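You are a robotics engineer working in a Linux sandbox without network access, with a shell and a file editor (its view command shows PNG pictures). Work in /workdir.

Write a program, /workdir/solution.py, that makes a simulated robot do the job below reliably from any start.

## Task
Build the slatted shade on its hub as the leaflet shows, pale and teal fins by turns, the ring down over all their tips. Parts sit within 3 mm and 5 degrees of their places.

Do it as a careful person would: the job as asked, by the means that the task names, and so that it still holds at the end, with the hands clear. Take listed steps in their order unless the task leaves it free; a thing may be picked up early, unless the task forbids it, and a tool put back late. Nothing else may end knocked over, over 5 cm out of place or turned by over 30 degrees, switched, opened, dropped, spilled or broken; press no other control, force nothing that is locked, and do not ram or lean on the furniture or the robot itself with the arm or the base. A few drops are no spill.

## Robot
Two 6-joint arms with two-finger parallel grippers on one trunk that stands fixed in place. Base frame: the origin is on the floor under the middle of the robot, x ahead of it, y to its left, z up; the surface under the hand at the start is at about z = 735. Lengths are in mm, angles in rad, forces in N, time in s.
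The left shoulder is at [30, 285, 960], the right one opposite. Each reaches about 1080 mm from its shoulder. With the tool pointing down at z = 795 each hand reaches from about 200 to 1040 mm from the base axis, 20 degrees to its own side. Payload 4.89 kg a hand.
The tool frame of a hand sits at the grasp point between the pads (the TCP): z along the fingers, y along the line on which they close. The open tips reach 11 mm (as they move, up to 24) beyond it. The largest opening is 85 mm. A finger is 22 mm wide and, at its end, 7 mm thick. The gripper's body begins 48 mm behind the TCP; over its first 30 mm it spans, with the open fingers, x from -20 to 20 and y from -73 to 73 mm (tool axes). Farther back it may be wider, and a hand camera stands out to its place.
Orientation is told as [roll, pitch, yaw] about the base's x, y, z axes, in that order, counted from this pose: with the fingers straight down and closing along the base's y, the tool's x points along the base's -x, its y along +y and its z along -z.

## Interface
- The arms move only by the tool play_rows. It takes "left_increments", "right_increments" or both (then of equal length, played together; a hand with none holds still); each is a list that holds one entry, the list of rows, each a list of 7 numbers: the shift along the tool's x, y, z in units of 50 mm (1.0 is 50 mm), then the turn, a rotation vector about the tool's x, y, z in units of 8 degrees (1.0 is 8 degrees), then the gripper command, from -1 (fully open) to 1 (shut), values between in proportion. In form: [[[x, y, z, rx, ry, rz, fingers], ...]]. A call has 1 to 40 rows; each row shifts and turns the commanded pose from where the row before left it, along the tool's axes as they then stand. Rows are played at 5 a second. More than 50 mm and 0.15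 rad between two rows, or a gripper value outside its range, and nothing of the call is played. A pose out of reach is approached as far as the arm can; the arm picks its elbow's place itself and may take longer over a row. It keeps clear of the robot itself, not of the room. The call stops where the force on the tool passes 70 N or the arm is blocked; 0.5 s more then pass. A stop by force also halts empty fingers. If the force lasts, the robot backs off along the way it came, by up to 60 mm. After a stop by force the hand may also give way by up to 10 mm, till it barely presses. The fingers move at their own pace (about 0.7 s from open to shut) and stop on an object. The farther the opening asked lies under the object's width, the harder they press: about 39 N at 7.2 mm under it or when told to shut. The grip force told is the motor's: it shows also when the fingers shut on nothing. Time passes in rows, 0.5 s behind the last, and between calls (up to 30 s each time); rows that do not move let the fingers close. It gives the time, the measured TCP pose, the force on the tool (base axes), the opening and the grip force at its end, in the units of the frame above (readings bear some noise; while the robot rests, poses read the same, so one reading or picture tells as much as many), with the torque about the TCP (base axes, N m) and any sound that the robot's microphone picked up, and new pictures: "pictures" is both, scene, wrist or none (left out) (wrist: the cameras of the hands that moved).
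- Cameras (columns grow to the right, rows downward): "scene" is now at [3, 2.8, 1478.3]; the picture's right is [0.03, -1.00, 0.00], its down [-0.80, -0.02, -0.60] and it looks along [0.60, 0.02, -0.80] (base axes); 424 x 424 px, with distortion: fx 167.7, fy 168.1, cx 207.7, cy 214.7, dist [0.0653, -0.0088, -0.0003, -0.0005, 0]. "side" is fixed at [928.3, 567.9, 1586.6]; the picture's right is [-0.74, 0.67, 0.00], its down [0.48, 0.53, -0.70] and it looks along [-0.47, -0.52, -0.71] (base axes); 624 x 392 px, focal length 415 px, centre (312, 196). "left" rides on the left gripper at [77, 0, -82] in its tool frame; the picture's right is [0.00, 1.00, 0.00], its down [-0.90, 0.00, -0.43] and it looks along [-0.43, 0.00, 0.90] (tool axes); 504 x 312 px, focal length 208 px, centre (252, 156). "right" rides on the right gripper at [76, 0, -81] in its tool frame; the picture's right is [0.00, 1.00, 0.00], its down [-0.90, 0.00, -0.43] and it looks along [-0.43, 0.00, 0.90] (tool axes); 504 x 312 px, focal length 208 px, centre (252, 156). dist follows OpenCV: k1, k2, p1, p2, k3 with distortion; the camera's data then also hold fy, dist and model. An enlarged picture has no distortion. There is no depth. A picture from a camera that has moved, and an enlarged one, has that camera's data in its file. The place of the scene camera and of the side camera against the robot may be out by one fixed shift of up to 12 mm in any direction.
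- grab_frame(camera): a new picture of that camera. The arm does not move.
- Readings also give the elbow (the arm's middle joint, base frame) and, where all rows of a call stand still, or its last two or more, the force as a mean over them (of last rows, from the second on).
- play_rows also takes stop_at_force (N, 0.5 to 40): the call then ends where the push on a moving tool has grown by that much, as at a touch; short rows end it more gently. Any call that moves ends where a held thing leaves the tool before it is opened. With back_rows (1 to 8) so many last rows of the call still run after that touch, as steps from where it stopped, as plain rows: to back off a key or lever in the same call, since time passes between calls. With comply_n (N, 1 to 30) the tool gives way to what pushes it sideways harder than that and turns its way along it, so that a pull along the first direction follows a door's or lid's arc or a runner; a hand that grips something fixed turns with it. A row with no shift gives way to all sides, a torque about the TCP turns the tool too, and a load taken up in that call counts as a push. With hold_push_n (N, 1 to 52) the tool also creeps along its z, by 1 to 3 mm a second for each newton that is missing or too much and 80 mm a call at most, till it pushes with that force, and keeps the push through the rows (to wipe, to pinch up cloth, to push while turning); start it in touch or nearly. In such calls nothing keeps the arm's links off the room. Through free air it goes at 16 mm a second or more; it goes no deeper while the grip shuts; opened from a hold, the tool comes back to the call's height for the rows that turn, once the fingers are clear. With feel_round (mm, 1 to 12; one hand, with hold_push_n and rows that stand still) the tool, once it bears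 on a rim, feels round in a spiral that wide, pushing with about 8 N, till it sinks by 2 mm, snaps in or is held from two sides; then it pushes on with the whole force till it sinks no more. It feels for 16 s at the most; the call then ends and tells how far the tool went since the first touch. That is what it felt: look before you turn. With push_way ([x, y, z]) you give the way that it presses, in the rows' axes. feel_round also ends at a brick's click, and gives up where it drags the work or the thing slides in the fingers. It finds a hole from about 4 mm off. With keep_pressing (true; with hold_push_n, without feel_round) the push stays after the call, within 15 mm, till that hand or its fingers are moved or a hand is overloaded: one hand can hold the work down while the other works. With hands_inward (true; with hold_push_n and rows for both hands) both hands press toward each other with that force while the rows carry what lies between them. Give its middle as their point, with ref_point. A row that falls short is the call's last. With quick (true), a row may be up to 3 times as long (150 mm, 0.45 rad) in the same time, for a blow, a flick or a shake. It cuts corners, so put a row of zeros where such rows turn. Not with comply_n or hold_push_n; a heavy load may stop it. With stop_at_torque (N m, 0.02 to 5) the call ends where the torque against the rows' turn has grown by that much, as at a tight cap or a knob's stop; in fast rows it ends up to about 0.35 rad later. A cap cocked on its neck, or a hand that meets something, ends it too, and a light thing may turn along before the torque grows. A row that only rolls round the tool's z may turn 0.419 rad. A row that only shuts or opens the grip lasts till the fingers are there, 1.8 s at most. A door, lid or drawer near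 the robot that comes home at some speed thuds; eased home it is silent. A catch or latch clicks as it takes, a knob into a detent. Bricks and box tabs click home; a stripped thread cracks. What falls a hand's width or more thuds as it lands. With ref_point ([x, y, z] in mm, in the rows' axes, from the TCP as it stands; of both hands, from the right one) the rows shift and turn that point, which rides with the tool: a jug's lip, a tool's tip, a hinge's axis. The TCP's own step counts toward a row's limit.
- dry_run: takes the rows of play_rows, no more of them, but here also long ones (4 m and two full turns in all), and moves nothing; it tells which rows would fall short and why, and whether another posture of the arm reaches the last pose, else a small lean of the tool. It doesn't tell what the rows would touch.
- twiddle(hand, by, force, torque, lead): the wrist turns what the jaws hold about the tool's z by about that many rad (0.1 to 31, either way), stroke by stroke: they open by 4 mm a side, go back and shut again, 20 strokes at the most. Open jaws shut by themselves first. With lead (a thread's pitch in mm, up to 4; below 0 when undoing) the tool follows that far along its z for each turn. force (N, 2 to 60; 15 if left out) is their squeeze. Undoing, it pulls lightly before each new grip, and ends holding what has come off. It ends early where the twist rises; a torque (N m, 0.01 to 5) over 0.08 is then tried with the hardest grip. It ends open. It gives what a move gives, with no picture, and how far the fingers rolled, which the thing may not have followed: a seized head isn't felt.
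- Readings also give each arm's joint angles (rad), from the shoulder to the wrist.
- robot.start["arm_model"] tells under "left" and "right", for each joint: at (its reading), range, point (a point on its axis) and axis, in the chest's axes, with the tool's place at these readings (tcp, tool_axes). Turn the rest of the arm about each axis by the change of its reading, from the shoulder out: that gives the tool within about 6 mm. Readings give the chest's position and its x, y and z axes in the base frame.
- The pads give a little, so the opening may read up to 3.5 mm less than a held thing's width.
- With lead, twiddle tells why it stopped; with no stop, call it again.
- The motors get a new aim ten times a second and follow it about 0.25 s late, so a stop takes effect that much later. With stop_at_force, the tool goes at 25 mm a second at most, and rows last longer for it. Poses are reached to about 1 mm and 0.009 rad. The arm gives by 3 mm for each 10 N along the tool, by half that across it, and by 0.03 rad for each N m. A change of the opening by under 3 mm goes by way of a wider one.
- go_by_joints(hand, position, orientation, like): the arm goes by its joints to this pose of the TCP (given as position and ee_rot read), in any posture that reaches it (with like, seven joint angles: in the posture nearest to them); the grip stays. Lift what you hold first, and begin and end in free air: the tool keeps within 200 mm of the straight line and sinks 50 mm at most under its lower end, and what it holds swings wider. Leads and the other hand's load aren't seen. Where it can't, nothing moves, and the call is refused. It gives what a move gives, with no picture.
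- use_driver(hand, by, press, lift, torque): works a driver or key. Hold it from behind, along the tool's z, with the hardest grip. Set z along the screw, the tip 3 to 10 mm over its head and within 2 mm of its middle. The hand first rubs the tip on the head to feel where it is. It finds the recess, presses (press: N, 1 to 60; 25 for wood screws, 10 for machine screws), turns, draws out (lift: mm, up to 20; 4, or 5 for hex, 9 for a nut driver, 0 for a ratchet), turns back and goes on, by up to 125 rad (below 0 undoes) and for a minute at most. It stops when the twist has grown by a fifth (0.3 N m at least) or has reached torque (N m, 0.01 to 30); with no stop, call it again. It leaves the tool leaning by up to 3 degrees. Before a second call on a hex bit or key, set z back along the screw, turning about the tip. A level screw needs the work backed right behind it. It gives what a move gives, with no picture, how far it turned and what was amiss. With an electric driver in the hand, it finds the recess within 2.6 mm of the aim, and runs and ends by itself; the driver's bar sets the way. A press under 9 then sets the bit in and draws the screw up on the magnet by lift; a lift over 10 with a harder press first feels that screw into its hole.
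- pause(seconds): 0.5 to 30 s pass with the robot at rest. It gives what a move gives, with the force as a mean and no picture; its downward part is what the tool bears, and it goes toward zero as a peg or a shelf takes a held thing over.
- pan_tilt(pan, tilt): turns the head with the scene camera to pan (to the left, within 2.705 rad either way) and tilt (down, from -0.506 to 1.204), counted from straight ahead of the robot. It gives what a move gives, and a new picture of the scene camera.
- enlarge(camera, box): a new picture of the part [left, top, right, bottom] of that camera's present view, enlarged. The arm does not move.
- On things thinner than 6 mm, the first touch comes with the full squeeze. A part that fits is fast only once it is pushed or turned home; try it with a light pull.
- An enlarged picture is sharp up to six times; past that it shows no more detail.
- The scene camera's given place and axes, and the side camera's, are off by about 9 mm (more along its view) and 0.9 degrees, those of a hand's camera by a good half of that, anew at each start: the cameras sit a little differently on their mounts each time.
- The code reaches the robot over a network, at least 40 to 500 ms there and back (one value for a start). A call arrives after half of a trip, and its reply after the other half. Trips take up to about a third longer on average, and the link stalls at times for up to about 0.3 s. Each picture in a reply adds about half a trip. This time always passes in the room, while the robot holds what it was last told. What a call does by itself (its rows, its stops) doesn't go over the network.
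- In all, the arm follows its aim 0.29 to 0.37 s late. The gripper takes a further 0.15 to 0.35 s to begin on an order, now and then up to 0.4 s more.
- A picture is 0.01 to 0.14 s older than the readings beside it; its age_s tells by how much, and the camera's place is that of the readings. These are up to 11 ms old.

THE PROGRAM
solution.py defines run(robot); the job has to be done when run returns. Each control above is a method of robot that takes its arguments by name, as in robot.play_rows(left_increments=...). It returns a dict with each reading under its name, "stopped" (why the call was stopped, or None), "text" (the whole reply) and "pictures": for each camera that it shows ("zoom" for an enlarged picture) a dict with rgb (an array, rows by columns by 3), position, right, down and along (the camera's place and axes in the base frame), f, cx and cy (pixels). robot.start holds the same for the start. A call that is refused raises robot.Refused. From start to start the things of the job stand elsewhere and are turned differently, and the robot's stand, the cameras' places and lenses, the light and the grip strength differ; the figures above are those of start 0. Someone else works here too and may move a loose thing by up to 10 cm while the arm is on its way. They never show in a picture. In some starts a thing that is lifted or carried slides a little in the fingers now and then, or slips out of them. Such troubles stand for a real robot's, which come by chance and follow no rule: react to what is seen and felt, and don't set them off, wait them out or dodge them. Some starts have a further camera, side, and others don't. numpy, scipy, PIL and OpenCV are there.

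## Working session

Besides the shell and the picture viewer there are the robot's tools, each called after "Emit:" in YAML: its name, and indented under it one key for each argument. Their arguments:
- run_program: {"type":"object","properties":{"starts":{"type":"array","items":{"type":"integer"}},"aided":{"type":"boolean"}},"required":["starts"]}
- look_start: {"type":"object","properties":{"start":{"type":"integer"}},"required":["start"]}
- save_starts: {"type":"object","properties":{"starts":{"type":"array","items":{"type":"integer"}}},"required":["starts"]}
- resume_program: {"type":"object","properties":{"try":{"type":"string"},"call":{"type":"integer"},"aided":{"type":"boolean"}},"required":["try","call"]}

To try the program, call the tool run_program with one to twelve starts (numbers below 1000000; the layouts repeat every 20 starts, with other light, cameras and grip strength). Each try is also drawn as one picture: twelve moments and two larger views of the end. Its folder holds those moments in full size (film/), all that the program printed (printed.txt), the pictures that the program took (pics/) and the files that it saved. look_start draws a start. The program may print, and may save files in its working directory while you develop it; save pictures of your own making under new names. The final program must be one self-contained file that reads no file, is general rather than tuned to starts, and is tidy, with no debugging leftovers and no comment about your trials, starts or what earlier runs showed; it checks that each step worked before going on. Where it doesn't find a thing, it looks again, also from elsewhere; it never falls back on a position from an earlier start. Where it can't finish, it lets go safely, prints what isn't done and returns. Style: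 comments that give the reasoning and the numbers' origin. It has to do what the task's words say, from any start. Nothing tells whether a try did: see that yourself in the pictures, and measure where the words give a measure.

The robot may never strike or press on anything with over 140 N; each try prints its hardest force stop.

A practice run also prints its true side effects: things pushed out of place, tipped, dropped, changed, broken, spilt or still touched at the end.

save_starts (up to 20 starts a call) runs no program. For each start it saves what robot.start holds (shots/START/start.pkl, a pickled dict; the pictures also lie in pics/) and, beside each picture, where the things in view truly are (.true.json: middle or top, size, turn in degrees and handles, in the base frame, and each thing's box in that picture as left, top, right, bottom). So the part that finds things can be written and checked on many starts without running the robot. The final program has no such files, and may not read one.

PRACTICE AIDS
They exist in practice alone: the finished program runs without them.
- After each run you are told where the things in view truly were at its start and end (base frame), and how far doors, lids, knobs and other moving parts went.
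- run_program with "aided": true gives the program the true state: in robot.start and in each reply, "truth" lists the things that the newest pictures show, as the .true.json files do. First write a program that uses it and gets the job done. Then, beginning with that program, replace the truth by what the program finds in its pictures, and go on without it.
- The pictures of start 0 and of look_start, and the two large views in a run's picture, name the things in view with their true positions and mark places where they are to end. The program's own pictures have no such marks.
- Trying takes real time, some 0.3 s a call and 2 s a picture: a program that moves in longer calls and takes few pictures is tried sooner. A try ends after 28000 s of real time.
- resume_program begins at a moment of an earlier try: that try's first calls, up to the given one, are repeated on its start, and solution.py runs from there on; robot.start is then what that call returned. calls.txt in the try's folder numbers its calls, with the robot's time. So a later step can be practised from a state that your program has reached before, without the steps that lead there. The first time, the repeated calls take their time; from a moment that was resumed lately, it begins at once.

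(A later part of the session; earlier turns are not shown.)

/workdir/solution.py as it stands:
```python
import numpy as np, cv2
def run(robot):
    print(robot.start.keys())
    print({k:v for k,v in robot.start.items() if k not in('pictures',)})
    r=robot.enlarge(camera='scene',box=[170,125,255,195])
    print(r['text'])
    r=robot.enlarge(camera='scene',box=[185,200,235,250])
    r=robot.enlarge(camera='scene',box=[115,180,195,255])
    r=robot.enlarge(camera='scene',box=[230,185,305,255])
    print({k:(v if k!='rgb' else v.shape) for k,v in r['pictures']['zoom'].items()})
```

View /workdir/runs/001_start0/pics/001_zoom.png

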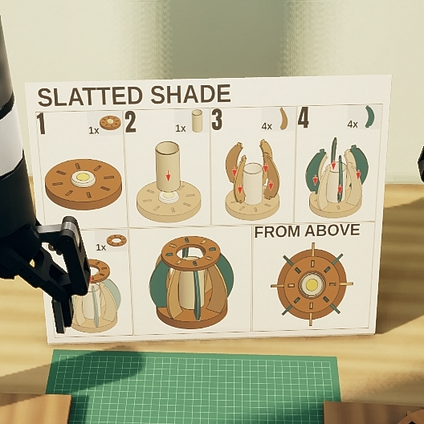

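View /workdir/runs/001_start0/pics/002_zoom.png

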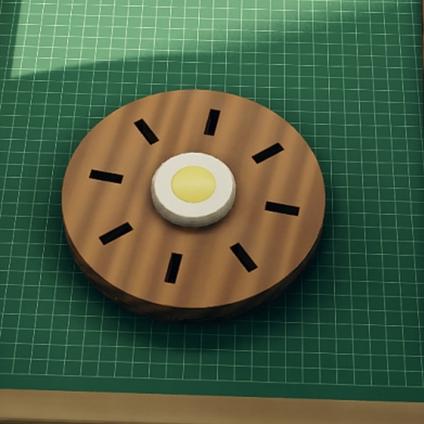

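View /workdir/runs/001_start0/film.png

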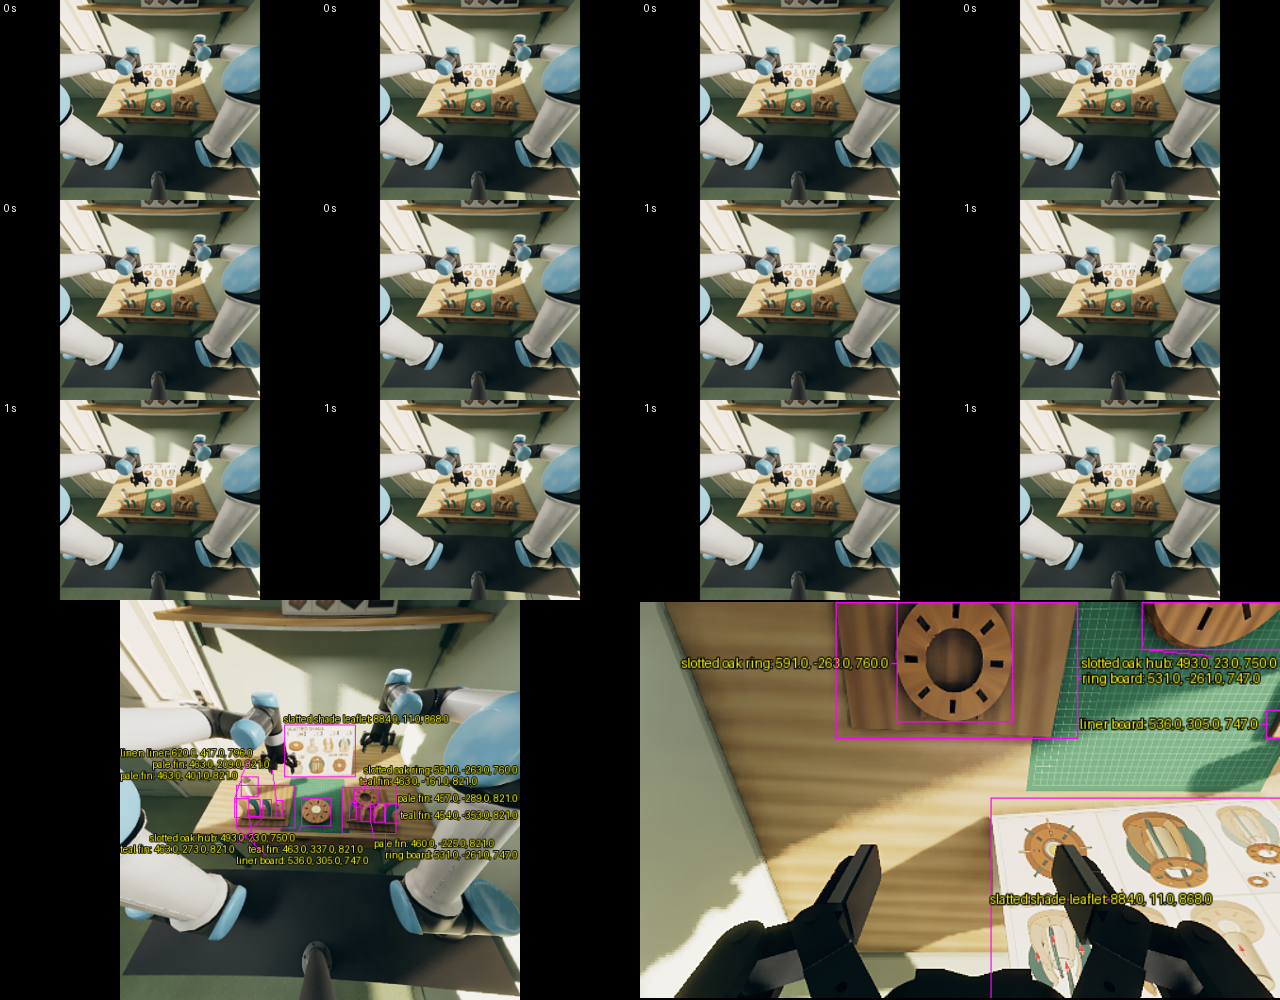

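```bash
cd /workdir; cat > lay.py <<'E'
import json,pickle,cv2,numpy as np
ims=[]
for s in range(20):
    d=pickle.load(open(f'shots/{s}/start.pkl','rb'))
    T=json.load(open(f'shots/{s}/pics/000_scene.true.json'))['things']
    print(s,list(d['pictures']),d['left_position'],d['right_position'],d['head pan, tilt'],d['chest position'], {k:(v['rgb'].shape,v['f']) for k,v in d['pictures'].items()})
    for t in T: print('    ',t['name'],t['centre'],t['size'],t['yaw'],t['foot_top_z'])
    ims.append(cv2.resize(d['pictures']['scene']['rgb'][...,::-1],(424,424)))
for k in range(2):
    cv2.imwrite(f'pics/all{k}.png',np.vstack([np.hstack(ims[k*10+i*5:k*10+i*5+5]) for i in range(2)]))
E
python3 lay.py > lay.txt; grep -v "fin\|leaflet" lay.txt; sed -n 16,60p lay.txt
```

```text
0 ['scene', 'right', 'left', 'side'] [531.4, 179.1, 1002.0] [685.4, -253.6, 1011.1] [0.031, 0.925] [-0.0, -0.1, 960.0] {'scene': ((424, 424, 3), 167.7), 'right': ((312, 504, 3), 207.9), 'left': ((312, 504, 3), 207.9), 'side': ((392, 624, 3), 414.8)}
     slotted oak hub [493.0, 23.0, 750.0] [164.0, 164.0, 31.0] -10.0 [735.0, 766.0]
     linen liner [620.0, 417.0, 796.0] [59.0, 59.0, 105.0] 163.0 [744.0, 849.0]
     slotted oak ring [591.0, -263.0, 760.0] [132.0, 132.0, 8.0] -93.0 [756.0, 764.0]
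     liner board [536.0, 305.0, 747.0] [270.0, 290.0, 24.0] -90.0 [735.0, 759.0]
     ring board [531.0, -261.0, 747.0] [270.0, 290.0, 24.0] -93.0 [735.0, 759.0]
1 ['scene', 'right', 'left', 'side'] [499.8, 253.5, 1041.0] [536.9, -271.8, 1006.0] [0.073, 0.73] [-0.2, -0.0, 960.1] {'scene': ((424, 424, 3), 175.4), 'right': ((312, 504, 3), 207.9), 'left': ((312, 504, 3), 207.9), 'side': ((392, 624, 3), 448.3)}
     slotted oak hub [580.0, 30.0, 750.0] [164.0, 164.0, 31.0] -121.0 [735.0, 766.0]
     linen liner [806.0, 256.0, 792.0] [59.0, 59.0, 105.0] 104.0 [734.0, 851.0]
     slotted oak ring [696.0, -255.0, 760.0] [132.0, 132.0, 8.0] -90.0 [756.0, 764.0]
     ring board [636.0, -255.0, 747.0] [270.0, 290.0, 24.0] -90.0 [735.0, 759.0]
     liner board [636.0, 305.0, 747.0] [270.0, 290.0, 24.0] -90.0 [735.0, 759.0]
2 ['scene', 'right', 'left', 'side'] [674.5, 291.2, 1016.7] [630.4, -254.6, 1085.2] [0.089, 0.771] [0.1, -0.0, 960.1] {'scene': ((424, 424, 3), 183.1), 'right': ((312, 504, 3), 207.9), 'left': ((312, 504, 3), 207.9), 'side': ((392, 624, 3), 401.8)}
     slotted oak hub [577.0, 2.0, 750.0] [164.0, 164.0, 31.0] -88.0 [735.0, 766.0]
     linen liner [692.0, 263.0, 796.0] [59.0, 59.0, 105.0] -56.0 [744.0, 849.0]
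     slotted oak ring [646.0, -255.0, 760.0] [132.0, 132.0, 8.0] -90.0 [756.0, 764.0]
     liner board [586.0, 305.0, 747.0] [270.0, 290.0, 24.0] -90.0 [735.0, 759.0]
     ring board [586.0, -255.0, 747.0] [270.0, 290.0, 24.0] -90.0 [735.0, 759.0]
3 ['scene', 'right', 'left', 'side'] [532.8, 174.9, 1061.5] [560.7, -302.0, 1051.4] [0.007, 0.827] [0.1, -0.1, 960.0] {'scene': ((424, 424, 3), 194.2), 'right': ((312, 504, 3), 207.9), 'left': ((312, 504, 3), 207.9), 'side': ((392, 624, 3), 481.7)}
     slotted oak hub [587.0, 7.0, 750.0] [164.0, 164.0, 31.0] -89.0 [735.0, 766.0]
     linen liner [700.0, 237.0, 796.0] [59.0, 59.0, 105.0] -44.0 [744.0, 849.0]
     slotted oak ring [644.0, -254.0, 760.0] [132.0, 132.0, 8.0] -90.0 [756.0, 764.0]
     ring board [584.0, -254.0, 747.0] [270.0, 290.0, 24.0] -90.0 [735.0, 759.0]
     liner board [586.0, 305.0, 747.0] [270.0, 290.0, 24.0] -90.0 [735.0, 759.0]
4 ['scene', 'right', 'left', 'side'] [596.2, 280.6, 1006.1] [545.5, -256.0, 1050.0] [0.044, 0.967] [-0.0, -0.0, 960.0] {'scene': ((424, 424, 3), 158.9), 'right': ((312, 504, 3), 207.9), 'left': ((312, 504, 3), 207.9), 'side': ((392, 624, 3), 386.8)}
     slotted oak hub [591.0, 22.0, 750.0] [164.0, 164.0, 31.0] 129.0 [735.0, 766.0]
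     linen liner [652.0, 378.0, 796.0] [59.0, 59.0, 105.0] 180.0 [744.0, 849.0]
     slotted oak ring [696.0, -255.0, 760.0] [132.0, 132.0, 8.0] -90.0 [756.0, 764.0]
     liner board [636.0, 305.0, 747.0] [270.0, 290.0, 24.0] -90.0 [735.0, 759.0]
     ring board [636.0, -255.0, 747.0] [270.0, 290.0, 24.0] -90.0 [735.0, 759.0]
5 ['scene', 'right', 'left', 'side'] [551.3, 100.8, 1001.1] [676.9, -331.3, 1039.2] [-0.019, 0.836] [0.1, -0.0, 959.9] {'scene': ((424, 424, 3), 158.4), 'right': ((312, 504, 3), 207.9), 'left': ((312, 504, 3), 207.9), 'side': ((392, 624, 3), 430.9)}
     slotted oak hub [674.0, -66.0, 750.0] [164.0, 164.0, 31.0] -90.0 [735.0, 766.0]
     linen liner [750.0, 234.0, 796.0] [59.0, 59.0, 105.0] 168.0 [744.0, 849.0]
     slotted oak ring [696.0, -305.0, 760.0] [132.0, 132.0, 8.0] -90.0 [756.0, 764.0]
     ring board [636.0, -305.0, 747.0] [270.0, 290.0, 24.0] -90.0 [735.0, 759.0]
     liner board [636.0, 255.0, 747.0] [270.0, 290.0, 24.0] -90.0 [735.0, 759.0]
6 ['scene', 'right', 'left', 'side'] [656.5, 319.2, 1034.0] [652.6, -296.4, 1076.7] [0.019, 0.841] [0.1, 0.1, 959.9] {'scene': ((424, 424, 3), 177.8), 'right': ((312, 504, 3), 207.9), 'left': ((312, 504, 3), 207.9), 'side': ((392, 624, 3), 449.2)}
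     slotted oak hub [579.0, 34.0, 750.0] [164.0, 164.0, 31.0] -82.0 [735.0, 766.0]
     linen liner [771.0, 294.0, 796.0] [59.0, 59.0, 105.0] -102.0 [744.0, 849.0]
     slotted oak ring [698.0, -260.0, 760.0] [132.0, 132.0, 8.0] -90.0 [756.0, 764.0]
     liner board [636.0, 305.0, 747.0] [270.0, 290.0, 24.0] -90.0 [735.0, 759.0]
     ring board [638.0, -260.0, 747.0] [270.0, 290.0, 24.0] -90.0 [735.0, 759.0]
7 ['scene', 'right', 'left', 'side'] [596.3, 255.2, 983.5] [617.8, -355.6, 1010.1] [0.019, 1.035] [0.1, 0.0, 960.1] {'scene': ((424, 424, 3), 169.3), 'right': ((312, 504, 3), 207.9), 'left': ((312, 504, 3), 207.9), 'side': ((392, 624, 3), 438.6)}
     slotted oak hub [540.0, 18.0, 750.0] [164.0, 164.0, 31.0] 156.0 [735.0, 766.0]
     linen liner [632.0, 299.0, 796.0] [59.0, 59.0, 105.0] -80.0 [744.0, 849.0]
     slotted oak ring [646.0, -255.0, 760.0] [132.0, 132.0, 8.0] -90.0 [756.0, 764.0]
     liner board [586.0, 305.0, 747.0] [270.0, 290.0, 24.0] -90.0 [735.0, 759.0]
     ring board [586.0, -255.0, 747.0] [270.0, 290.0, 24.0] -90.0 [735.0, 759.0]
8 ['scene', 'right', 'left', 'side'] [532.7, 174.7, 1059.4] [628.4, -426.1, 1004.6] [-0.11, 0.667] [-0.0, 0.0, 959.9] {'scene': ((424, 424, 3), 160.1), 'right': ((312, 504, 3), 207.9), 'left': ((312, 504, 3), 207.9), 'side': ((392, 624, 3), 532.0)}
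     slotted oak hub [697.0, -51.0, 750.0] [164.0, 164.0, 31.0] 2.0 [735.0, 766.0]
     linen liner [553.0, 72.0, 787.0] [59.0, 59.0, 105.0] -108.0 [735.0, 840.0]
     slotted oak ring [746.0, -305.0, 760.0] [132.0, 132.0, 8.0] -90.0 [756.0, 764.0]
     ring board [686.0, -305.0, 747.0] [270.0, 290.0, 24.0] -90.0 [735.0, 759.0]
     liner board [686.0, 255.0, 747.0] [270.0, 290.0, 24.0] -90.0 [735.0, 759.0]
9 ['scene', 'right', 'left', 'side'] [628.4, 303.1, 988.2] [675.9, -282.0, 1011.7] [0.028, 0.939] [-0.2, 0.0, 960.0] {'scene': ((424, 424, 3), 200.1), 'right': ((312, 504, 3), 207.9), 'left': ((312, 504, 3), 207.9), 'side': ((392, 624, 3), 409.4)}
     slotted oak hub [726.0, 23.0, 750.0] [164.0, 164.0, 31.0] -96.0 [735.0, 766.0]
     linen liner [861.0, 341.0, 796.0] [59.0, 59.0, 105.0] 96.0 [744.0, 849.0]
     slotted oak ring [776.0, -260.0, 760.0] [132.0, 132.0, 8.0] -92.0 [756.0, 764.0]
     liner board [736.0, 305.0, 747.0] [270.0, 290.0, 24.0] -90.0 [735.0, 759.0]
     ring board [716.0, -258.0, 747.0] [270.0, 290.0, 24.0] -92.0 [735.0, 759.0]
10 ['scene', 'right', 'left', 'side'] [537.1, 160.1, 1077.4] [650.0, -348.5, 987.7] [0.028, 0.89] [0.0, -0.1, 960.0] {'scene': ((424, 424, 3), 175.2), 'right': ((312, 504, 3), 207.9), 'left': ((312, 504, 3), 207.9), 'side': ((392, 624, 3), 526.5)}
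     slotted oak hub [605.0, 8.0, 750.0] [164.0, 164.0, 31.0] -8.0 [735.0, 766.0]
     linen liner [686.0, 263.0, 796.0] [59.0, 59.0, 105.0] -61.0 [744.0, 849.0]
     slotted oak ring [695.0, -256.0, 760.0] [132.0, 132.0, 8.0] -89.0 [756.0, 764.0]
     ring board [635.0, -257.0, 747.0] [270.0, 290.0, 24.0] -89.0 [735.0, 759.0]
     liner board [636.0, 305.0, 747.0] [270.0, 290.0, 24.0] -90.0 [735.0, 759.0]
11 ['scene', 'right', 'left', 'side'] [534.0, 170.9, 1065.9] [644.4, -306.9, 1048.1] [0.019, 0.689] [-0.1, 0.1, 959.9] {'scene': ((424, 424, 3), 177.0), 'right': ((312, 504, 3), 207.9), 'left': ((312, 504, 3), 207.9), 'side': ((392, 624, 3), 426.3)}
     slotted oak hub [620.0, 28.0, 750.0] [164.0, 164.0, 31.0] -84.0 [735.0, 766.0]
     linen liner [693.0, 393.0, 796.0] [59.0, 59.0, 105.0] 68.0 [744.0, 849.0]
     slotted oak ring [696.0, -255.0, 760.0] [132.0, 132.0, 8.0] -90.0 [756.0, 764.0]
     ring board [636.0, -255.0, 747.0] [270.0, 290.0, 24.0] -90.0 [735.0, 759.0]
     liner board [636.0, 305.0, 747.0] [270.0, 290.0, 24.0] -90.0 [735.0, 759.0]
12 ['scene', 'right', 'left', 'side'] [526.9, 191.5, 1042.3] [635.9, -352.1, 1023.1] [0.01, 0.873] [-0.1, 0.1, 960.0] {'scene': ((424, 424, 3), 173.4), 'right': ((312, 504, 3), 207.9), 'left': ((312, 504, 3), 207.9), 'side': ((392, 624, 3), 400.8)}
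     slotted oak hub [598.0, 50.0, 750.0] [164.0, 164.0, 31.0] -96.0 [735.0, 766.0]
     linen liner [680.0, 242.0, 796.0] [59.0, 59.0, 105.0] -135.0 [744.0, 849.0]
     slotted oak ring [696.0, -255.0, 760.0] [132.0, 132.0, 8.0] -90.0 [756.0, 764.0]
     ring board [636.0, -255.0, 747.0] [270.0, 290.0, 24.0] -90.0 [735.0, 759.0]
     liner board [636.0, 305.0, 747.0] [270.0, 290.0, 24.0] -90.0 [735.0, 759.0]
13 ['scene', 'right', 'left', 'side'] [598.7, 230.0, 1053.8] [489.7, -272.7, 1070.6] [0.012, 1.056] [-0.1, 0.1, 959.9] {'scene': ((424, 424, 3), 177.0), 'right': ((312, 504, 3), 207.9), 'left': ((312, 504, 3), 207.9), 'side': ((392, 624, 3), 408.4)}
     slotted oak hub [589.0, 47.0, 750.0] [164.0, 164.0, 31.0] -87.0 [735.0, 766.0]
     linen liner [657.0, 184.0, 796.0] [59.0, 59.0, 105.0] -172.0 [744.0, 849.0]
     slotted oak ring [680.0, -271.0, 760.0] [132.0, 132.0, 8.0] -95.0 [756.0, 764.0]
     liner board [636.0, 305.0, 747.0] [270.0, 290.0, 24.0] -90.0 [735.0, 759.0]
     ring board [620.0, -266.0, 747.0] [270.0, 290.0, 24.0] -95.0 [735.0, 759.0]
14 ['scene', 'right', 'left', 'side'] [535.0, 167.4, 1086.1] [661.2, -260.1, 1075.8] [0.051, 0.925] [0.1, -0.0, 959.9] {'scene': ((424, 424, 3), 195.3), 'right': ((312, 504, 3), 207.9), 'left': ((312, 504, 3), 207.9), 'side': ((392, 624, 3), 434.6)}
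     slotted oak hub [580.0, 28.0, 750.0] [164.0, 164.0, 31.0] 12.0 [735.0, 766.0]
     linen liner [720.0, 231.0, 796.0] [59.0, 59.0, 105.0] 165.0 [744.0, 849.0]
     slotted oak ring [696.0, -255.0, 760.0] [132.0, 132.0, 8.0] -90.0 [756.0, 764.0]
     ring board [636.0, -255.0, 747.0] [270.0, 290.0, 24.0] -90.0 [735.0, 759.0]
     liner board [636.0, 305.0, 747.0] [270.0, 290.0, 24.0] -90.0 [735.0, 759.0]
15 ['scene', 'right', 'left', 'side'] [595.7, 215.9, 1055.5] [605.3, -217.2, 1031.3] [0.044, 0.768] [-0.1, 0.1, 960.2] {'scene': ((424, 424, 3), 207.0), 'right': ((312, 504, 3), 207.9), 'left': ((312, 504, 3), 207.9), 'side': ((392, 624, 3), 538.5)}
     slotted oak hub [660.0, -14.0, 750.0] [164.0, 164.0, 31.0] -95.0 [735.0, 766.0]
     linen liner [740.0, 353.0, 796.0] [59.0, 59.0, 105.0] -153.0 [744.0, 849.0]
     slotted oak ring [696.0, -255.0, 760.0] [132.0, 132.0, 8.0] -90.0 [756.0, 764.0]
     ring board [636.0, -255.0, 747.0] [270.0, 290.0, 24.0] -90.0 [735.0, 759.0]
     liner board [636.0, 305.0, 747.0] [270.0, 290.0, 24.0] -90.0 [735.0, 759.0]
16 ['scene', 'right', 'left', 'side'] [537.6, 158.9, 1018.5] [564.1, -204.0, 1019.1] [0.045, 0.909] [0.1, 0.2, 960.0] {'scene': ((424, 424, 3), 186.3), 'right': ((312, 504, 3), 207.9), 'left': ((312, 504, 3), 207.9), 'side': ((392, 624, 3), 538.5)}
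     slotted oak hub [666.0, 25.0, 750.0] [164.0, 164.0, 31.0] -90.0 [735.0, 766.0]
     linen liner [526.0, 88.0, 787.0] [59.0, 59.0, 105.0] -145.0 [735.0, 840.0]
     slotted oak ring [696.0, -255.0, 760.0] [132.0, 132.0, 8.0] -90.0 [756.0, 764.0]
     ring board [636.0, -255.0, 747.0] [270.0, 290.0, 24.0] -90.0 [735.0, 759.0]
     liner board [636.0, 305.0, 747.0] [270.0, 290.0, 24.0] -90.0 [735.0, 759.0]
17 ['scene', 'right', 'left', 'side'] [571.7, 174.4, 1009.7] [694.9, -404.7, 1022.7] [0.091, 0.97] [-0.2, 0.1, 960.1] {'scene': ((424, 424, 3), 159.6), 'right': ((312, 504, 3), 207.9), 'left': ((312, 504, 3), 207.9), 'side': ((392, 624, 3), 506.3)}
     slotted oak hub [613.0, -7.0, 750.0] [164.0, 164.0, 31.0] -90.0 [735.0, 766.0]
     linen liner [475.0, 110.0, 787.0] [59.0, 59.0, 105.0] -86.0 [735.0, 840.0]
     slotted oak ring [644.0, -255.0, 760.0] [132.0, 132.0, 8.0] -90.0 [756.0, 764.0]
     liner board [586.0, 305.0, 747.0] [270.0, 290.0, 24.0] -90.0 [735.0, 759.0]
     ring board [584.0, -255.0, 747.0] [270.0, 290.0, 24.0] -90.0 [735.0, 759.0]
18 ['scene', 'right', 'left', 'side'] [590.8, 184.9, 1000.0] [529.1, -184.8, 1021.3] [0.094, 0.937] [-0.1, -0.0, 959.9] {'scene': ((424, 424, 3), 162.8), 'right': ((312, 504, 3), 207.9), 'left': ((312, 504, 3), 207.9), 'side': ((392, 624, 3), 482.4)}
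     slotted oak hub [585.0, 27.0, 750.0] [164.0, 164.0, 31.0] -1.0 [735.0, 766.0]
     linen liner [422.0, 436.0, 792.0] [59.0, 59.0, 105.0] -63.0 [733.0, 851.0]
     slotted oak ring [631.0, -250.0, 760.0] [132.0, 132.0, 8.0] -89.0 [756.0, 764.0]
     liner board [586.0, 305.0, 747.0] [270.0, 290.0, 24.0] -90.0 [735.0, 759.0]
     ring board [571.0, -251.0, 747.0] [270.0, 290.0, 24.0] -89.0 [735.0, 759.0]
19 ['scene', 'right', 'left', 'side'] [566.6, 239.9, 1087.8] [683.7, -387.9, 986.1] [-0.016, 0.838] [0.1, -0.0, 959.9] {'scene': ((424, 424, 3), 204.8), 'right': ((312, 504, 3), 207.9), 'left': ((312, 504, 3), 207.9), 'side': ((392, 624, 3), 413.8)}
     slotted oak hub [687.0, 19.0, 750.0] [164.0, 164.0, 31.0] -93.0 [735.0, 766.0]
     linen liner [878.0, 251.0, 796.0] [59.0, 59.0, 105.0] -88.0 [744.0, 849.0]
     slotted oak ring [797.0, -254.0, 760.0] [132.0, 132.0, 8.0] -90.0 [756.0, 764.0]
     ring board [737.0, -254.0, 747.0] [270.0, 290.0, 24.0] -90.0 [735.0, 759.0]
     liner board [736.0, 305.0, 747.0] [270.0, 290.0, 24.0] -90.0 [735.0, 759.0]
1 ['scene', 'right', 'left', 'side'] [499.8, 253.5, 1041.0] [536.9, -271.8, 1006.0] [0.073, 0.73] [-0.2, -0.0, 960.1] {'scene': ((424, 424, 3), 175.4), 'right': ((312, 504, 3), 207.9), 'left': ((312, 504, 3), 207.9), 'side': ((392, 624, 3), 448.3)}
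     slotted oak hub [580.0, 30.0, 750.0] [164.0, 164.0, 31.0] -121.0 [735.0, 766.0]
     pale fin [563.0, 401.0, 821.0] [60.0, 6.0, 150.0] 0.0 [746.0, 896.0]
     teal fin [563.0, 337.0, 821.0] [60.0, 6.0, 150.0] 0.0 [746.0, 896.0]
     pale fin [563.0, 209.0, 821.0] [60.0, 6.0, 150.0] 0.0 [746.0, 896.0]
     teal fin [563.0, 273.0, 821.0] [60.0, 6.0, 150.0] 0.0 [746.0, 896.0]
     pale fin [563.0, -287.0, 821.0] [60.0, 6.0, 150.0] 0.0 [746.0, 896.0]
     teal fin [563.0, -159.0, 821.0] [60.0, 6.0, 150.0] 0.0 [746.0, 896.0]
     pale fin [563.0, -223.0, 821.0] [60.0, 6.0, 150.0] 0.0 [746.0, 896.0]
     teal fin [563.0, -351.0, 821.0] [60.0, 6.0, 150.0] 0.0 [746.0, 896.0]
     linen liner [806.0, 256.0, 792.0] [59.0, 59.0, 105.0] 104.0 [734.0, 851.0]
     slotted oak ring [696.0, -255.0, 760.0] [132.0, 132.0, 8.0] -90.0 [756.0, 764.0]
     ring board [636.0, -255.0, 747.0] [270.0, 290.0, 24.0] -90.0 [735.0, 759.0]
     liner board [636.0, 305.0, 747.0] [270.0, 290.0, 24.0] -90.0 [735.0, 759.0]
2 ['scene', 'right', 'left', 'side'] [674.5, 291.2, 1016.7] [630.4, -254.6, 1085.2] [0.089, 0.771] [0.1, -0.0, 960.1] {'scene': ((424, 424, 3), 183.1), 'right': ((312, 504, 3), 207.9), 'left': ((312, 504, 3), 207.9), 'side': ((392, 624, 3), 401.8)}
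     slotted oak hub [577.0, 2.0, 750.0] [164.0, 164.0, 31.0] -88.0 [735.0, 766.0]
     pale fin [513.0, 401.0, 821.0] [60.0, 6.0, 150.0] 0.0 [746.0, 896.0]
     teal fin [513.0, 337.0, 821.0] [60.0, 6.0, 150.0] 0.0 [746.0, 896.0]
     pale fin [513.0, 209.0, 821.0] [60.0, 6.0, 150.0] 0.0 [746.0, 896.0]
     teal fin [513.0, 273.0, 821.0] [60.0, 6.0, 150.0] 0.0 [746.0, 896.0]
     pale fin [513.0, -287.0, 821.0] [60.0, 6.0, 150.0] 0.0 [746.0, 896.0]
     teal fin [513.0, -159.0, 821.0] [60.0, 6.0, 150.0] 0.0 [746.0, 896.0]
     pale fin [513.0, -223.0, 821.0] [60.0, 6.0, 150.0] 0.0 [746.0, 896.0]
     teal fin [513.0, -351.0, 821.0] [60.0, 6.0, 150.0] 0.0 [746.0, 896.0]
     linen liner [692.0, 263.0, 796.0] [59.0, 59.0, 105.0] -56.0 [744.0, 849.0]
     slotted oak ring [646.0, -255.0, 760.0] [132.0, 132.0, 8.0] -90.0 [756.0, 764.0]
     liner board [586.0, 305.0, 747.0] [270.0, 290.0, 24.0] -90.0 [735.0, 759.0]
     ring board [586.0, -255.0, 747.0] [270.0, 290.0, 24.0] -90.0 [735.0, 759.0]
     slatted shade leaflet [948.0, 56.0, 868.0] [420.0, 193.0, 265.0] -92.0 [735.0, 1000.0]
3 ['scene', 'right', 'left', 'side'] [532.8, 174.9, 1061.5] [560.7, -302.0, 1051.4] [0.007, 0.827] [0.1, -0.1, 960.0] {'scene': ((424, 424, 3), 194.2), 'right': ((312, 504, 3), 207.9), 'left': ((312, 504, 3), 207.9), 'side': ((392, 624, 3), 481.7)}
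     slotted oak hub [587.0, 7.0, 750.0] [164.0, 164.0, 31.0] -89.0 [735.0, 766.0]
     pale fin [513.0, 401.0, 821.0] [60.0, 6.0, 150.0] 0.0 [746.0, 896.0]
     teal fin [513.0, 337.0, 821.0] [60.0, 6.0, 150.0] 0.0 [746.0, 896.0]
     pale fin [513.0, 209.0, 821.0] [60.0, 6.0, 150.0] 0.0 [746.0, 896.0]
     teal fin [513.0, 273.0, 821.0] [60.0, 6.0, 150.0] 0.0 [746.0, 896.0]
     pale fin [511.0, -286.0, 821.0] [60.0, 6.0, 150.0] 0.0 [746.0, 896.0]
     teal fin [512.0, -158.0, 821.0] [60.0, 6.0, 150.0] 0.0 [746.0, 896.0]
     pale fin [511.0, -222.0, 821.0] [60.0, 6.0, 150.0] 0.0 [746.0, 896.0]
     teal fin [511.0, -350.0, 821.0] [60.0, 6.0, 150.0] 0.0 [746.0, 896.0]
     linen liner [700.0, 237.0, 796.0] [59.0, 59.0, 105.0] -44.0 [744.0, 849.0]
     slotted oak ring [644.0, -254.0, 760.0] [132.0, 132.0, 8.0] -90.0 [756.0, 764.0]
     ring board [584.0, -254.0, 747.0] [270.0, 290.0, 24.0] -90.0 [735.0, 759.0]
     liner board [586.0, 305.0, 747.0] [270.0, 290.0, 24.0] -90.0 [735.0, 759.0]
4 ['scene', 'right', 'left', 'side'] [596.2, 280.6, 1006.1] [545.5, -256.0, 1050.0] [0.044, 0.967] [-0.0, -0.0, 960.0] {'scene': ((424, 424, 3), 158.9), 'right': ((312, 504, 3), 207.9), 'left': ((312, 504, 3), 207.9), 'side': ((392, 624, 3), 386.8)}
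     slotted oak hub [591.0, 22.0, 750.0] [164.0, 164.0, 31.0] 129.0 [735.0, 766.0]
```

View /workdir/pics/all0.png

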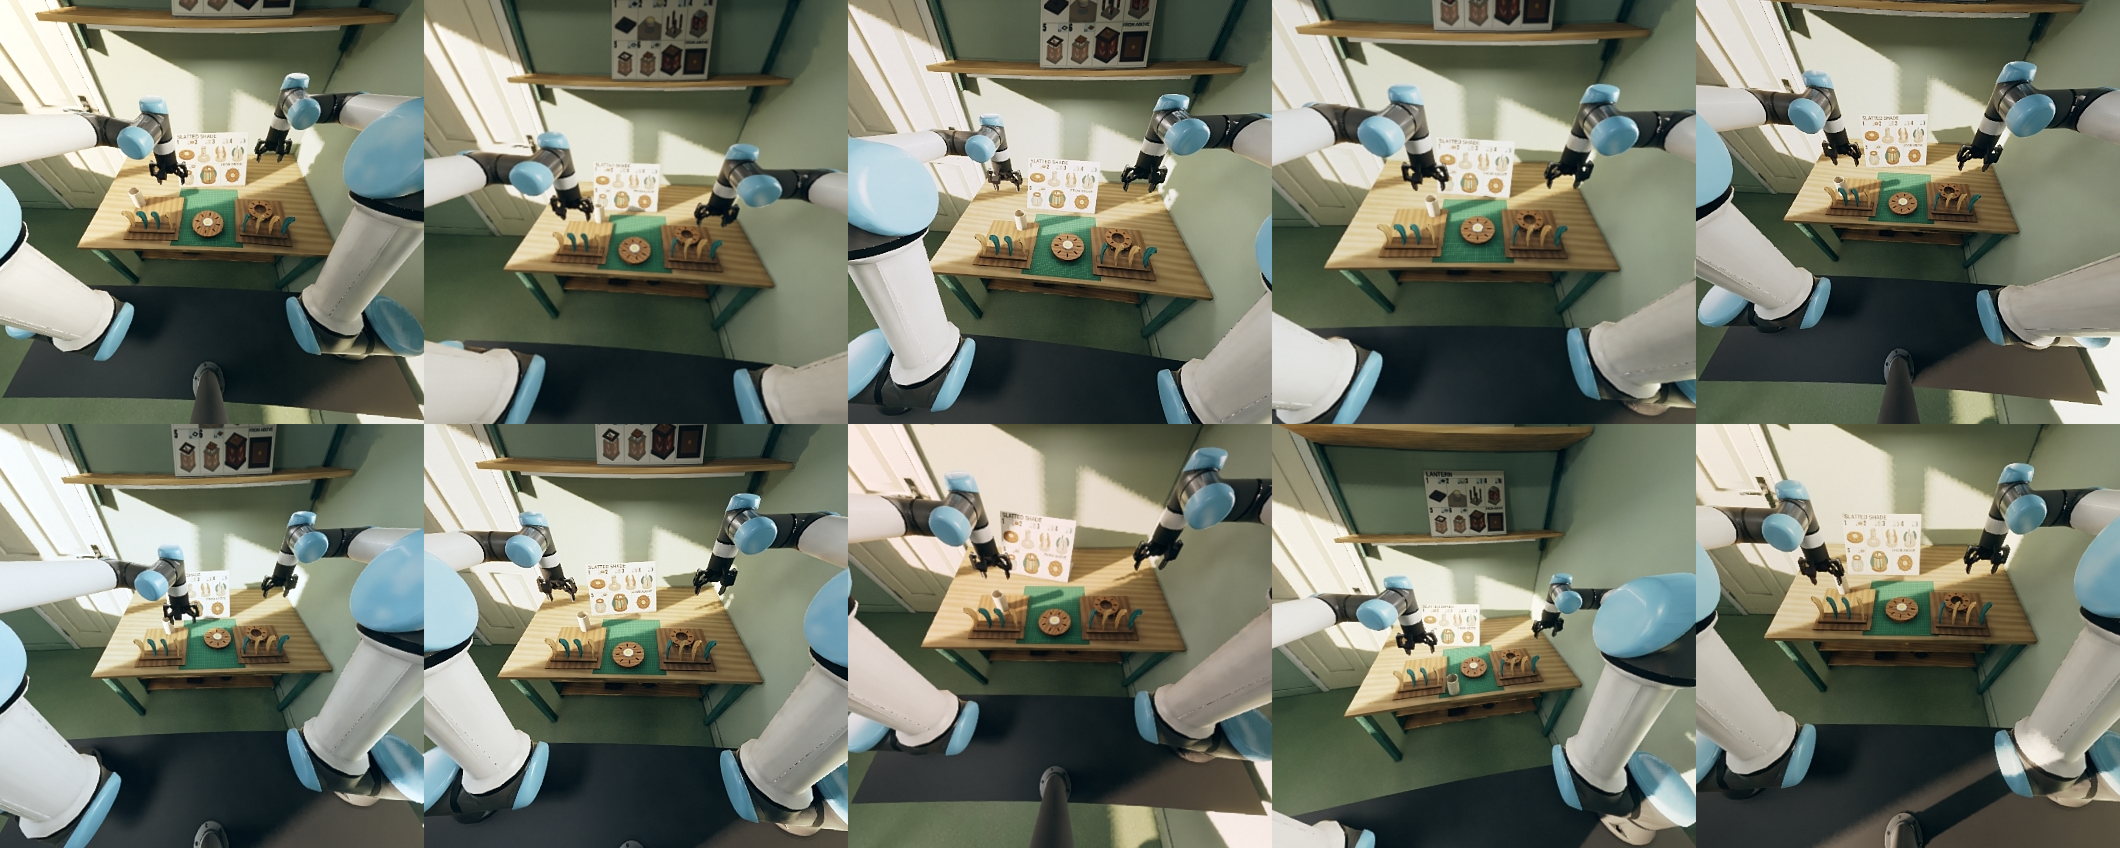

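View /workdir/pics/all1.png

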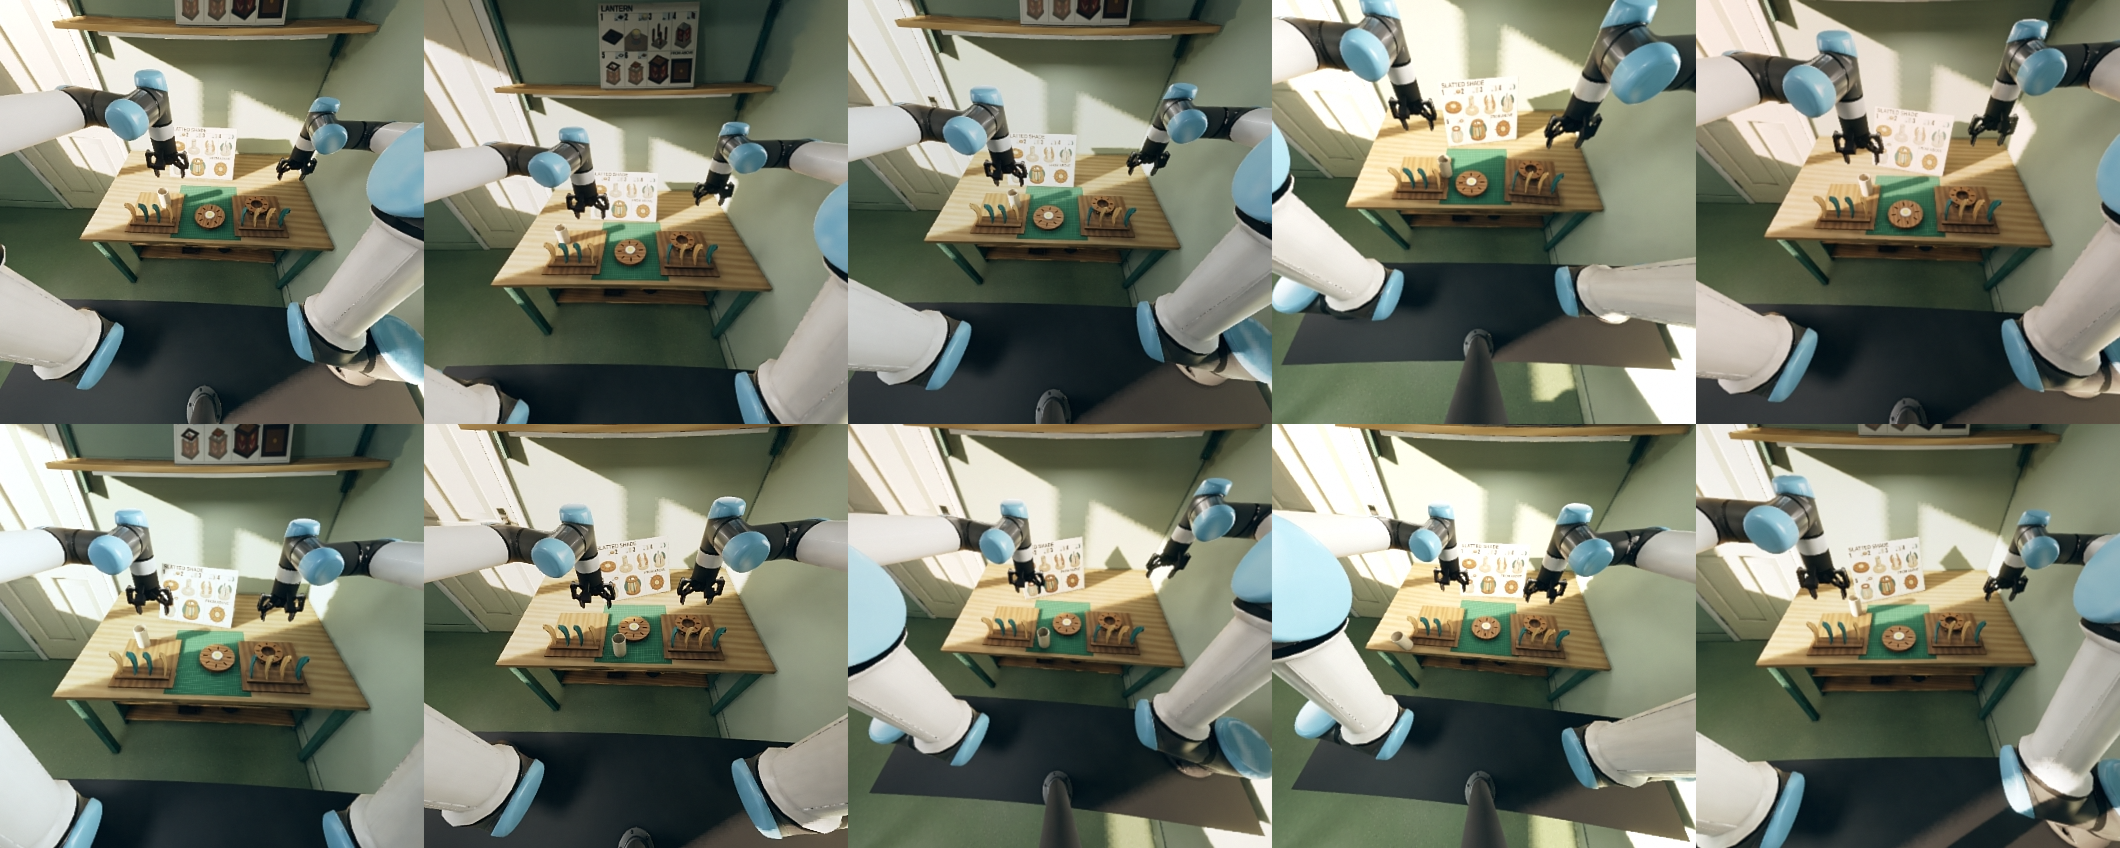

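```bash
cd /workdir; python3 - <<'E'
import json
for s in range(20):
    T=json.load(open(f'shots/{s}/pics/000_scene.true.json'))['things']
    print(s,[(t['name'][-6:],t['centre'],t['yaw'],t['tilt']) for t in T if 'leaf' in t['name'] or 'linen' in t['name']])
E
mkdir -p dev; cat > dev/lib0.py <<'E'
import numpy as np, cv2, pickle
from scipy.spatial.transform import Rotation as Rot
R0=np.diag([-1.,1.,-1.])
def rpy(r,p,y): return Rot.from_euler('xyz',[r,p,y]).as_matrix()@R0
def down(yaw,pitch=0,roll=0): return rpy(np.radians(roll),np.radians(pitch),np.radians(yaw))
class Bot:
    def __init__(s,robot):
        s.r=robot; s.last=robot.start; s.grip={'left':-1.,'right':-1.}; s.log=[]
    def pose(s,h): return np.array(s.last[h+'_position'],float), rpy(*s.last[h+'_ee_rot'])
    def rows(s,h,way,step=40,turn=0.13):
        p,R=s.pose(h); out=[]
        for q,Q in way:
            q=np.array(q,float); Q=R if Q is None else Q
            rv=Rot.from_matrix(R.T@Q).as_rotvec()
            n=max(1,int(np.ceil(max(np.linalg.norm(q-p)/step,np.linalg.norm(rv)/turn))))
            d=(q-p)/n; dR=Rot.from_rotvec(rv/n).as_matrix()
            for i in range(n):
                out.append([*(R.T@d/50),*(np.degrees(rv/n)/8),s.grip[h]]); R=R@dR
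            p=q
        return [[float(x) for x in r] for r in out]
    def play(s,h,rows,**k):
        for i in range(0,len(rows),40):
            s.last=s.r.play_rows(**{h+'_increments':[rows[i:i+40]]},**k)
            if s.last['stopped']: print('stopped',s.last['stopped']); break
        return s.last
    def go(s,h,*way,step=40,**k): return s.play(h,s.rows(h,way,step),**k)
    def fingers(s,h,w):
        s.grip[h]=float(np.clip(1-2*w/85,-1,1)); return s.play(h,[[0,0,0,0,0,0,s.grip[h]]])
    def shot(s,cam,name,box=None):
        r=s.r.grab_frame(camera=cam) if box is None else s.r.enlarge(camera=cam,box=box)
        P=r['pictures'][cam if box is None else 'zoom']
        pickle.dump(dict(P,state={k:v for k,v in s.last.items() if k not in('pictures','text')},truth=r.get('truth')),open(name+'.pkl','wb'))
        cv2.imwrite(name+'.png',P['rgb'][...,::-1]); return P
    def show(s,h,tag=''):
        L=s.last; print(tag,L['time'],L[h+'_position'],np.round(np.degrees(L[h+'_ee_rot']),2),'F',L[h+'_contact_force'],'T',L[h+'_ft_torque'],'w',L[h+'_width'],L[h+'_gripper_force'],L['stopped'])
def cam_pose(target,dist,R):
    """TCP for which the hand camera looks at target from dist"""
    along=R@np.array([-0.4291,0,0.9033]); c=np.array(target,float)-dist*along
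    return c-R@np.array([76.5,0,-81.5]),R
E
cat > dev/ex1.py <<'E'
def run(robot):
    b=Bot(robot)
    b.go('left',([500,330,1080],down(0)))
    b.show('left')
    print(b.last['text'])
    # hub from straight above
    R=down(0,25.4)
    print(R@np.array([-0.4291,0,0.9033]))
    b.go('right',([600,-100,1020],None),cam_pose([493,23,755],260,R)); b.show('right')
    b.shot('right','hub_top'); b.shot('right','hub_topz',[122,76,382,236]); b.shot('right','hub_topz2',[252,130,336,182])
    b.go('right',([600,-100,1020],None),cam_pose([591,-263,764],260,R)); b.show('right')
    b.shot('right','ring_top'); b.shot('right','ring_topz',[152,94,352,218]); b.shot('right','ring_topz2',[252,130,336,182])
    # fin from the side
    R=down(-90,-35)
    p=cam_pose([463,-161,821],260,R); print(p)
    b.go('right',([600,-100,1020],down(-90)),([463,-30,1000],R),p); b.show('right')
    b.shot('right','fin_side'); b.shot('right','fin_sidez',[122,76,382,236])
    b.go('right',([463,-30,1050],down(-90)),([600,-300,1050],down(0)))
    r=robot.pan_tilt(pan=0,tilt=0.65)
    b.shot('scene','scene')
    b.go('right',([600,-0,1050],down(0,-25)))
    b.shot('right','leaf'); b.shot('right','leafz',[130,20,400,190])
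E
cat dev/lib0.py dev/ex1.py > solution.py
```

```text
0 [(' liner', [620.0, 417.0, 796.0], 163.0, 0), ('eaflet', [884.0, 11.0, 868.0], -85.0, 0)]
1 [(' liner', [806.0, 256.0, 792.0], 104.0, 12)]
2 [(' liner', [692.0, 263.0, 796.0], -56.0, 0), ('eaflet', [948.0, 56.0, 868.0], -92.0, 0)]
3 [(' liner', [700.0, 237.0, 796.0], -44.0, 0)]
4 [(' liner', [652.0, 378.0, 796.0], 180.0, 0)]
5 [(' liner', [750.0, 234.0, 796.0], 168.0, 0), ('eaflet', [962.0, 49.0, 868.0], -86.0, 0)]
6 [(' liner', [771.0, 294.0, 796.0], -102.0, 0)]
7 [(' liner', [632.0, 299.0, 796.0], -80.0, 0), ('eaflet', [987.0, 129.0, 868.0], -103.0, 0)]
8 [(' liner', [553.0, 72.0, 787.0], -108.0, 0)]
9 [(' liner', [861.0, 341.0, 796.0], 96.0, 0)]
10 [(' liner', [686.0, 263.0, 796.0], -61.0, 0)]
11 [(' liner', [693.0, 393.0, 796.0], 68.0, 0)]
12 [(' liner', [680.0, 242.0, 796.0], -135.0, 0)]
13 [(' liner', [657.0, 184.0, 796.0], -172.0, 0)]
14 [(' liner', [720.0, 231.0, 796.0], 165.0, 0)]
15 [(' liner', [740.0, 353.0, 796.0], -153.0, 0)]
16 [(' liner', [526.0, 88.0, 787.0], -145.0, 0)]
17 [(' liner', [475.0, 110.0, 787.0], -86.0, 0), ('eaflet', [969.0, 108.0, 868.0], -70.0, 0)]
18 [(' liner', [422.0, 436.0, 792.0], -63.0, 10), ('eaflet', [960.0, 13.0, 868.0], -88.0, 0)]
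19 [(' liner', [878.0, 251.0, 796.0], -88.0, 0)]
```

Emit:
run_program:
  starts: [0]
  aided: true

```text
start 0: the program ran to its end; ended at 24 s after 18 calls; force stops 0; side effects: none; picture: runs/003_start0/film.png
truly, at the start (base frame, mm): slotted oak hub middle [493.0, 23.0, 750.0], turned -10.0 degrees; pale fin middle [463.0, 401.0, 821.0], turned 0.0 degrees; teal fin middle [463.0, 337.0, 821.0], turned 0.0 degrees; pale fin middle [463.0, 209.0, 821.0], turned 0.0 degrees; teal fin middle [463.0, 273.0, 821.0], turned 0.0 degrees; pale fin middle [457.0, -289.0, 821.0], turned -3.0 degrees; teal fin middle [463.0, -161.0, 821.0], turned -3.0 degrees; pale fin middle [460.0, -225.0, 821.0], turned -3.0 degrees; teal fin middle [454.0, -353.0, 821.0], turned -3.0 degrees; linen liner middle [620.0, 417.0, 796.0], turned 163.0 degrees; slotted oak ring middle [591.0, -263.0, 760.0], turned -93.0 degrees; liner board middle [536.0, 305.0, 747.0], turned -90.0 degrees; ring board middle [531.0, -261.0, 747.0], turned -93.0 degrees; slatted shade leaflet middle [884.0, 11.0, 868.0], turned -85.0 degrees
truly, at the end (base frame, mm): slotted oak hub middle [493.0, 23.0, 750.0], turned -10.0 degrees; pale fin middle [463.0, 401.0, 821.0], turned 0.0 degrees; teal fin middle [463.0, 337.0, 821.0], turned 0.0 degrees; pale fin middle [463.0, 209.0, 821.0], turned 0.0 degrees; teal fin middle [463.0, 273.0, 821.0], turned 0.0 degrees; pale fin middle [457.0, -289.0, 821.0], turned -3.0 degrees; teal fin middle [463.0, -161.0, 821.0], turned -3.0 degrees; pale fin middle [460.0, -225.0, 821.0], turned -3.0 degrees; teal fin middle [454.0, -353.0, 821.0], turned -3.0 degrees; linen liner middle [620.0, 417.0, 796.0], turned 163.0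 degrees; slotted oak ring middle [591.0, -263.0, 760.0], turned -93.0 degrees; liner board middle [536.0, 305.0, 747.0], turned -90.0 degrees; slatted shade leaflet middle [884.0, 11.0, 868.0], turned -85.0 degrees; ring board middle [531.0, -261.0, 747.0], turned -93.0 degrees
 1.8 [498.5, 331.0, 1078.0] [-0.23 -0.11  0.  ] F [0.4, -0.2, 0.4] T [0.03, 0.0, -0.04] w 85.2 0.0 None
time: 1.8
left_position: [498.5, 331.0, 1078.0]
left_ee_rot: [-0.004, -0.002, 0.0]
left_contact_force: [0.4, -0.2, 0.4]
left_ft_torque: [0.03, 0.0, -0.04]
left_width: 85.2
left_gripper_force: 0.0
left_joint angles: [-0.106, -0.145, 0.0, 1.871, 1.728, 1.567, -0.106]
left_elbow: [-0.1, 404.0, 1381.8]
right_position: [685.4, -253.6, 1011.1]
right_ee_rot: [0.0, 0.0, 0.0]
right_contact_force: [0.4, 0.5, 0.3]
right_ft_torque: [-0.01, 0.05, 0.01]
right_width: 85.3
right_gripper_force: 0.1
right_joint angles: [0.051, 0.374, 0.0, 1.463, 1.836, 1.571, 0.051]
right_elbow: [214.5, -405.1, 1355.9]
left joints allow a turn about the tool's z of: [2.967, -3.142]
chest position: [-0.0, -0.1, 960.0]
chest axes: [[1.0, 0.0001, 0.0], [-0.0001, 1.0, 0.0], [0.0, 0.0, 1.0]]
head pan, tilt: [0.031, 0.925]
[ 1.64068165e-04  0.00000000e+00 -1.00003884e+00]
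 4.6 [526.9, 23.7, 910.9] [ 0.   25.5   0.11] F [-0.2, 0.7, -0.4] T [0.03, 0.01, 0.03] w 85.3 0.1 None
 8.4 [626.1, -264.2, 915.0] [ 0.11 25.32  0.  ] F [0.2, -0.7, 0.1] T [0.03, -0.01, -0.02] w 85.3 0.1 None
(array([463.        , -44.31307929, 926.51048789]), array([[-1.66533454e-16,  1.00000000e+00,  5.55111512e-17],
       [ 8.19152044e-01,  1.66533454e-16, -5.73576436e-01],
       [-5.73576436e-01, -5.55111512e-17, -8.19152044e-01]]))
 14.3 [460.9, -42.7, 926.8] [ -0.11 -35.01 -90.01] F [-0.1, -0.2, -0.7] T [-0.04, -0.02, -0.01] w 85.3 0.1 None
```

```bash
cd /workdir; ls runs/003_start0; cat > m.py <<'E'
import sys,cv2,numpy as np
# montage: m.py out cols files...
out=sys.argv[1]; c=int(sys.argv[2]); ims=[cv2.imread(f) for f in sys.argv[3:]]
H=max(i.shape[0] for i in ims); W=max(i.shape[1] for i in ims)
ims=[cv2.copyMakeBorder(i,0,H-i.shape[0],0,W-i.shape[1],0) for i in ims]
while len(ims)%c: ims.append(np.zeros_like(ims[0]))
cv2.imwrite(out,np.vstack([np.hstack(ims[i:i+c]) for i in range(0,len(ims),c)]))
E
cd runs/003_start0; D=$(dirname $(find . -name hub_top.png)); cd $D; python3 /workdir/m.py /workdir/pics/a.png 3 hub_top.png hub_topz.png hub_topz2.png ring_top.png ring_topz.png ring_topz2.png fin_side.png fin_sidez.png leafz.png
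```

```text
calls.txt
film
film.png
fin_side.pkl
fin_side.png
fin_sidez.pkl
fin_sidez.png
hub_top.pkl
hub_top.png
hub_topz.pkl
hub_topz.png
hub_topz2.pkl
hub_topz2.png
leaf.pkl
leaf.png
leafz.pkl
leafz.png
pics
printed.txt
ring_top.pkl
ring_top.png
ring_topz.pkl
ring_topz.png
ring_topz2.pkl
ring_topz2.png
scene.pkl
scene.png
solution.py
```

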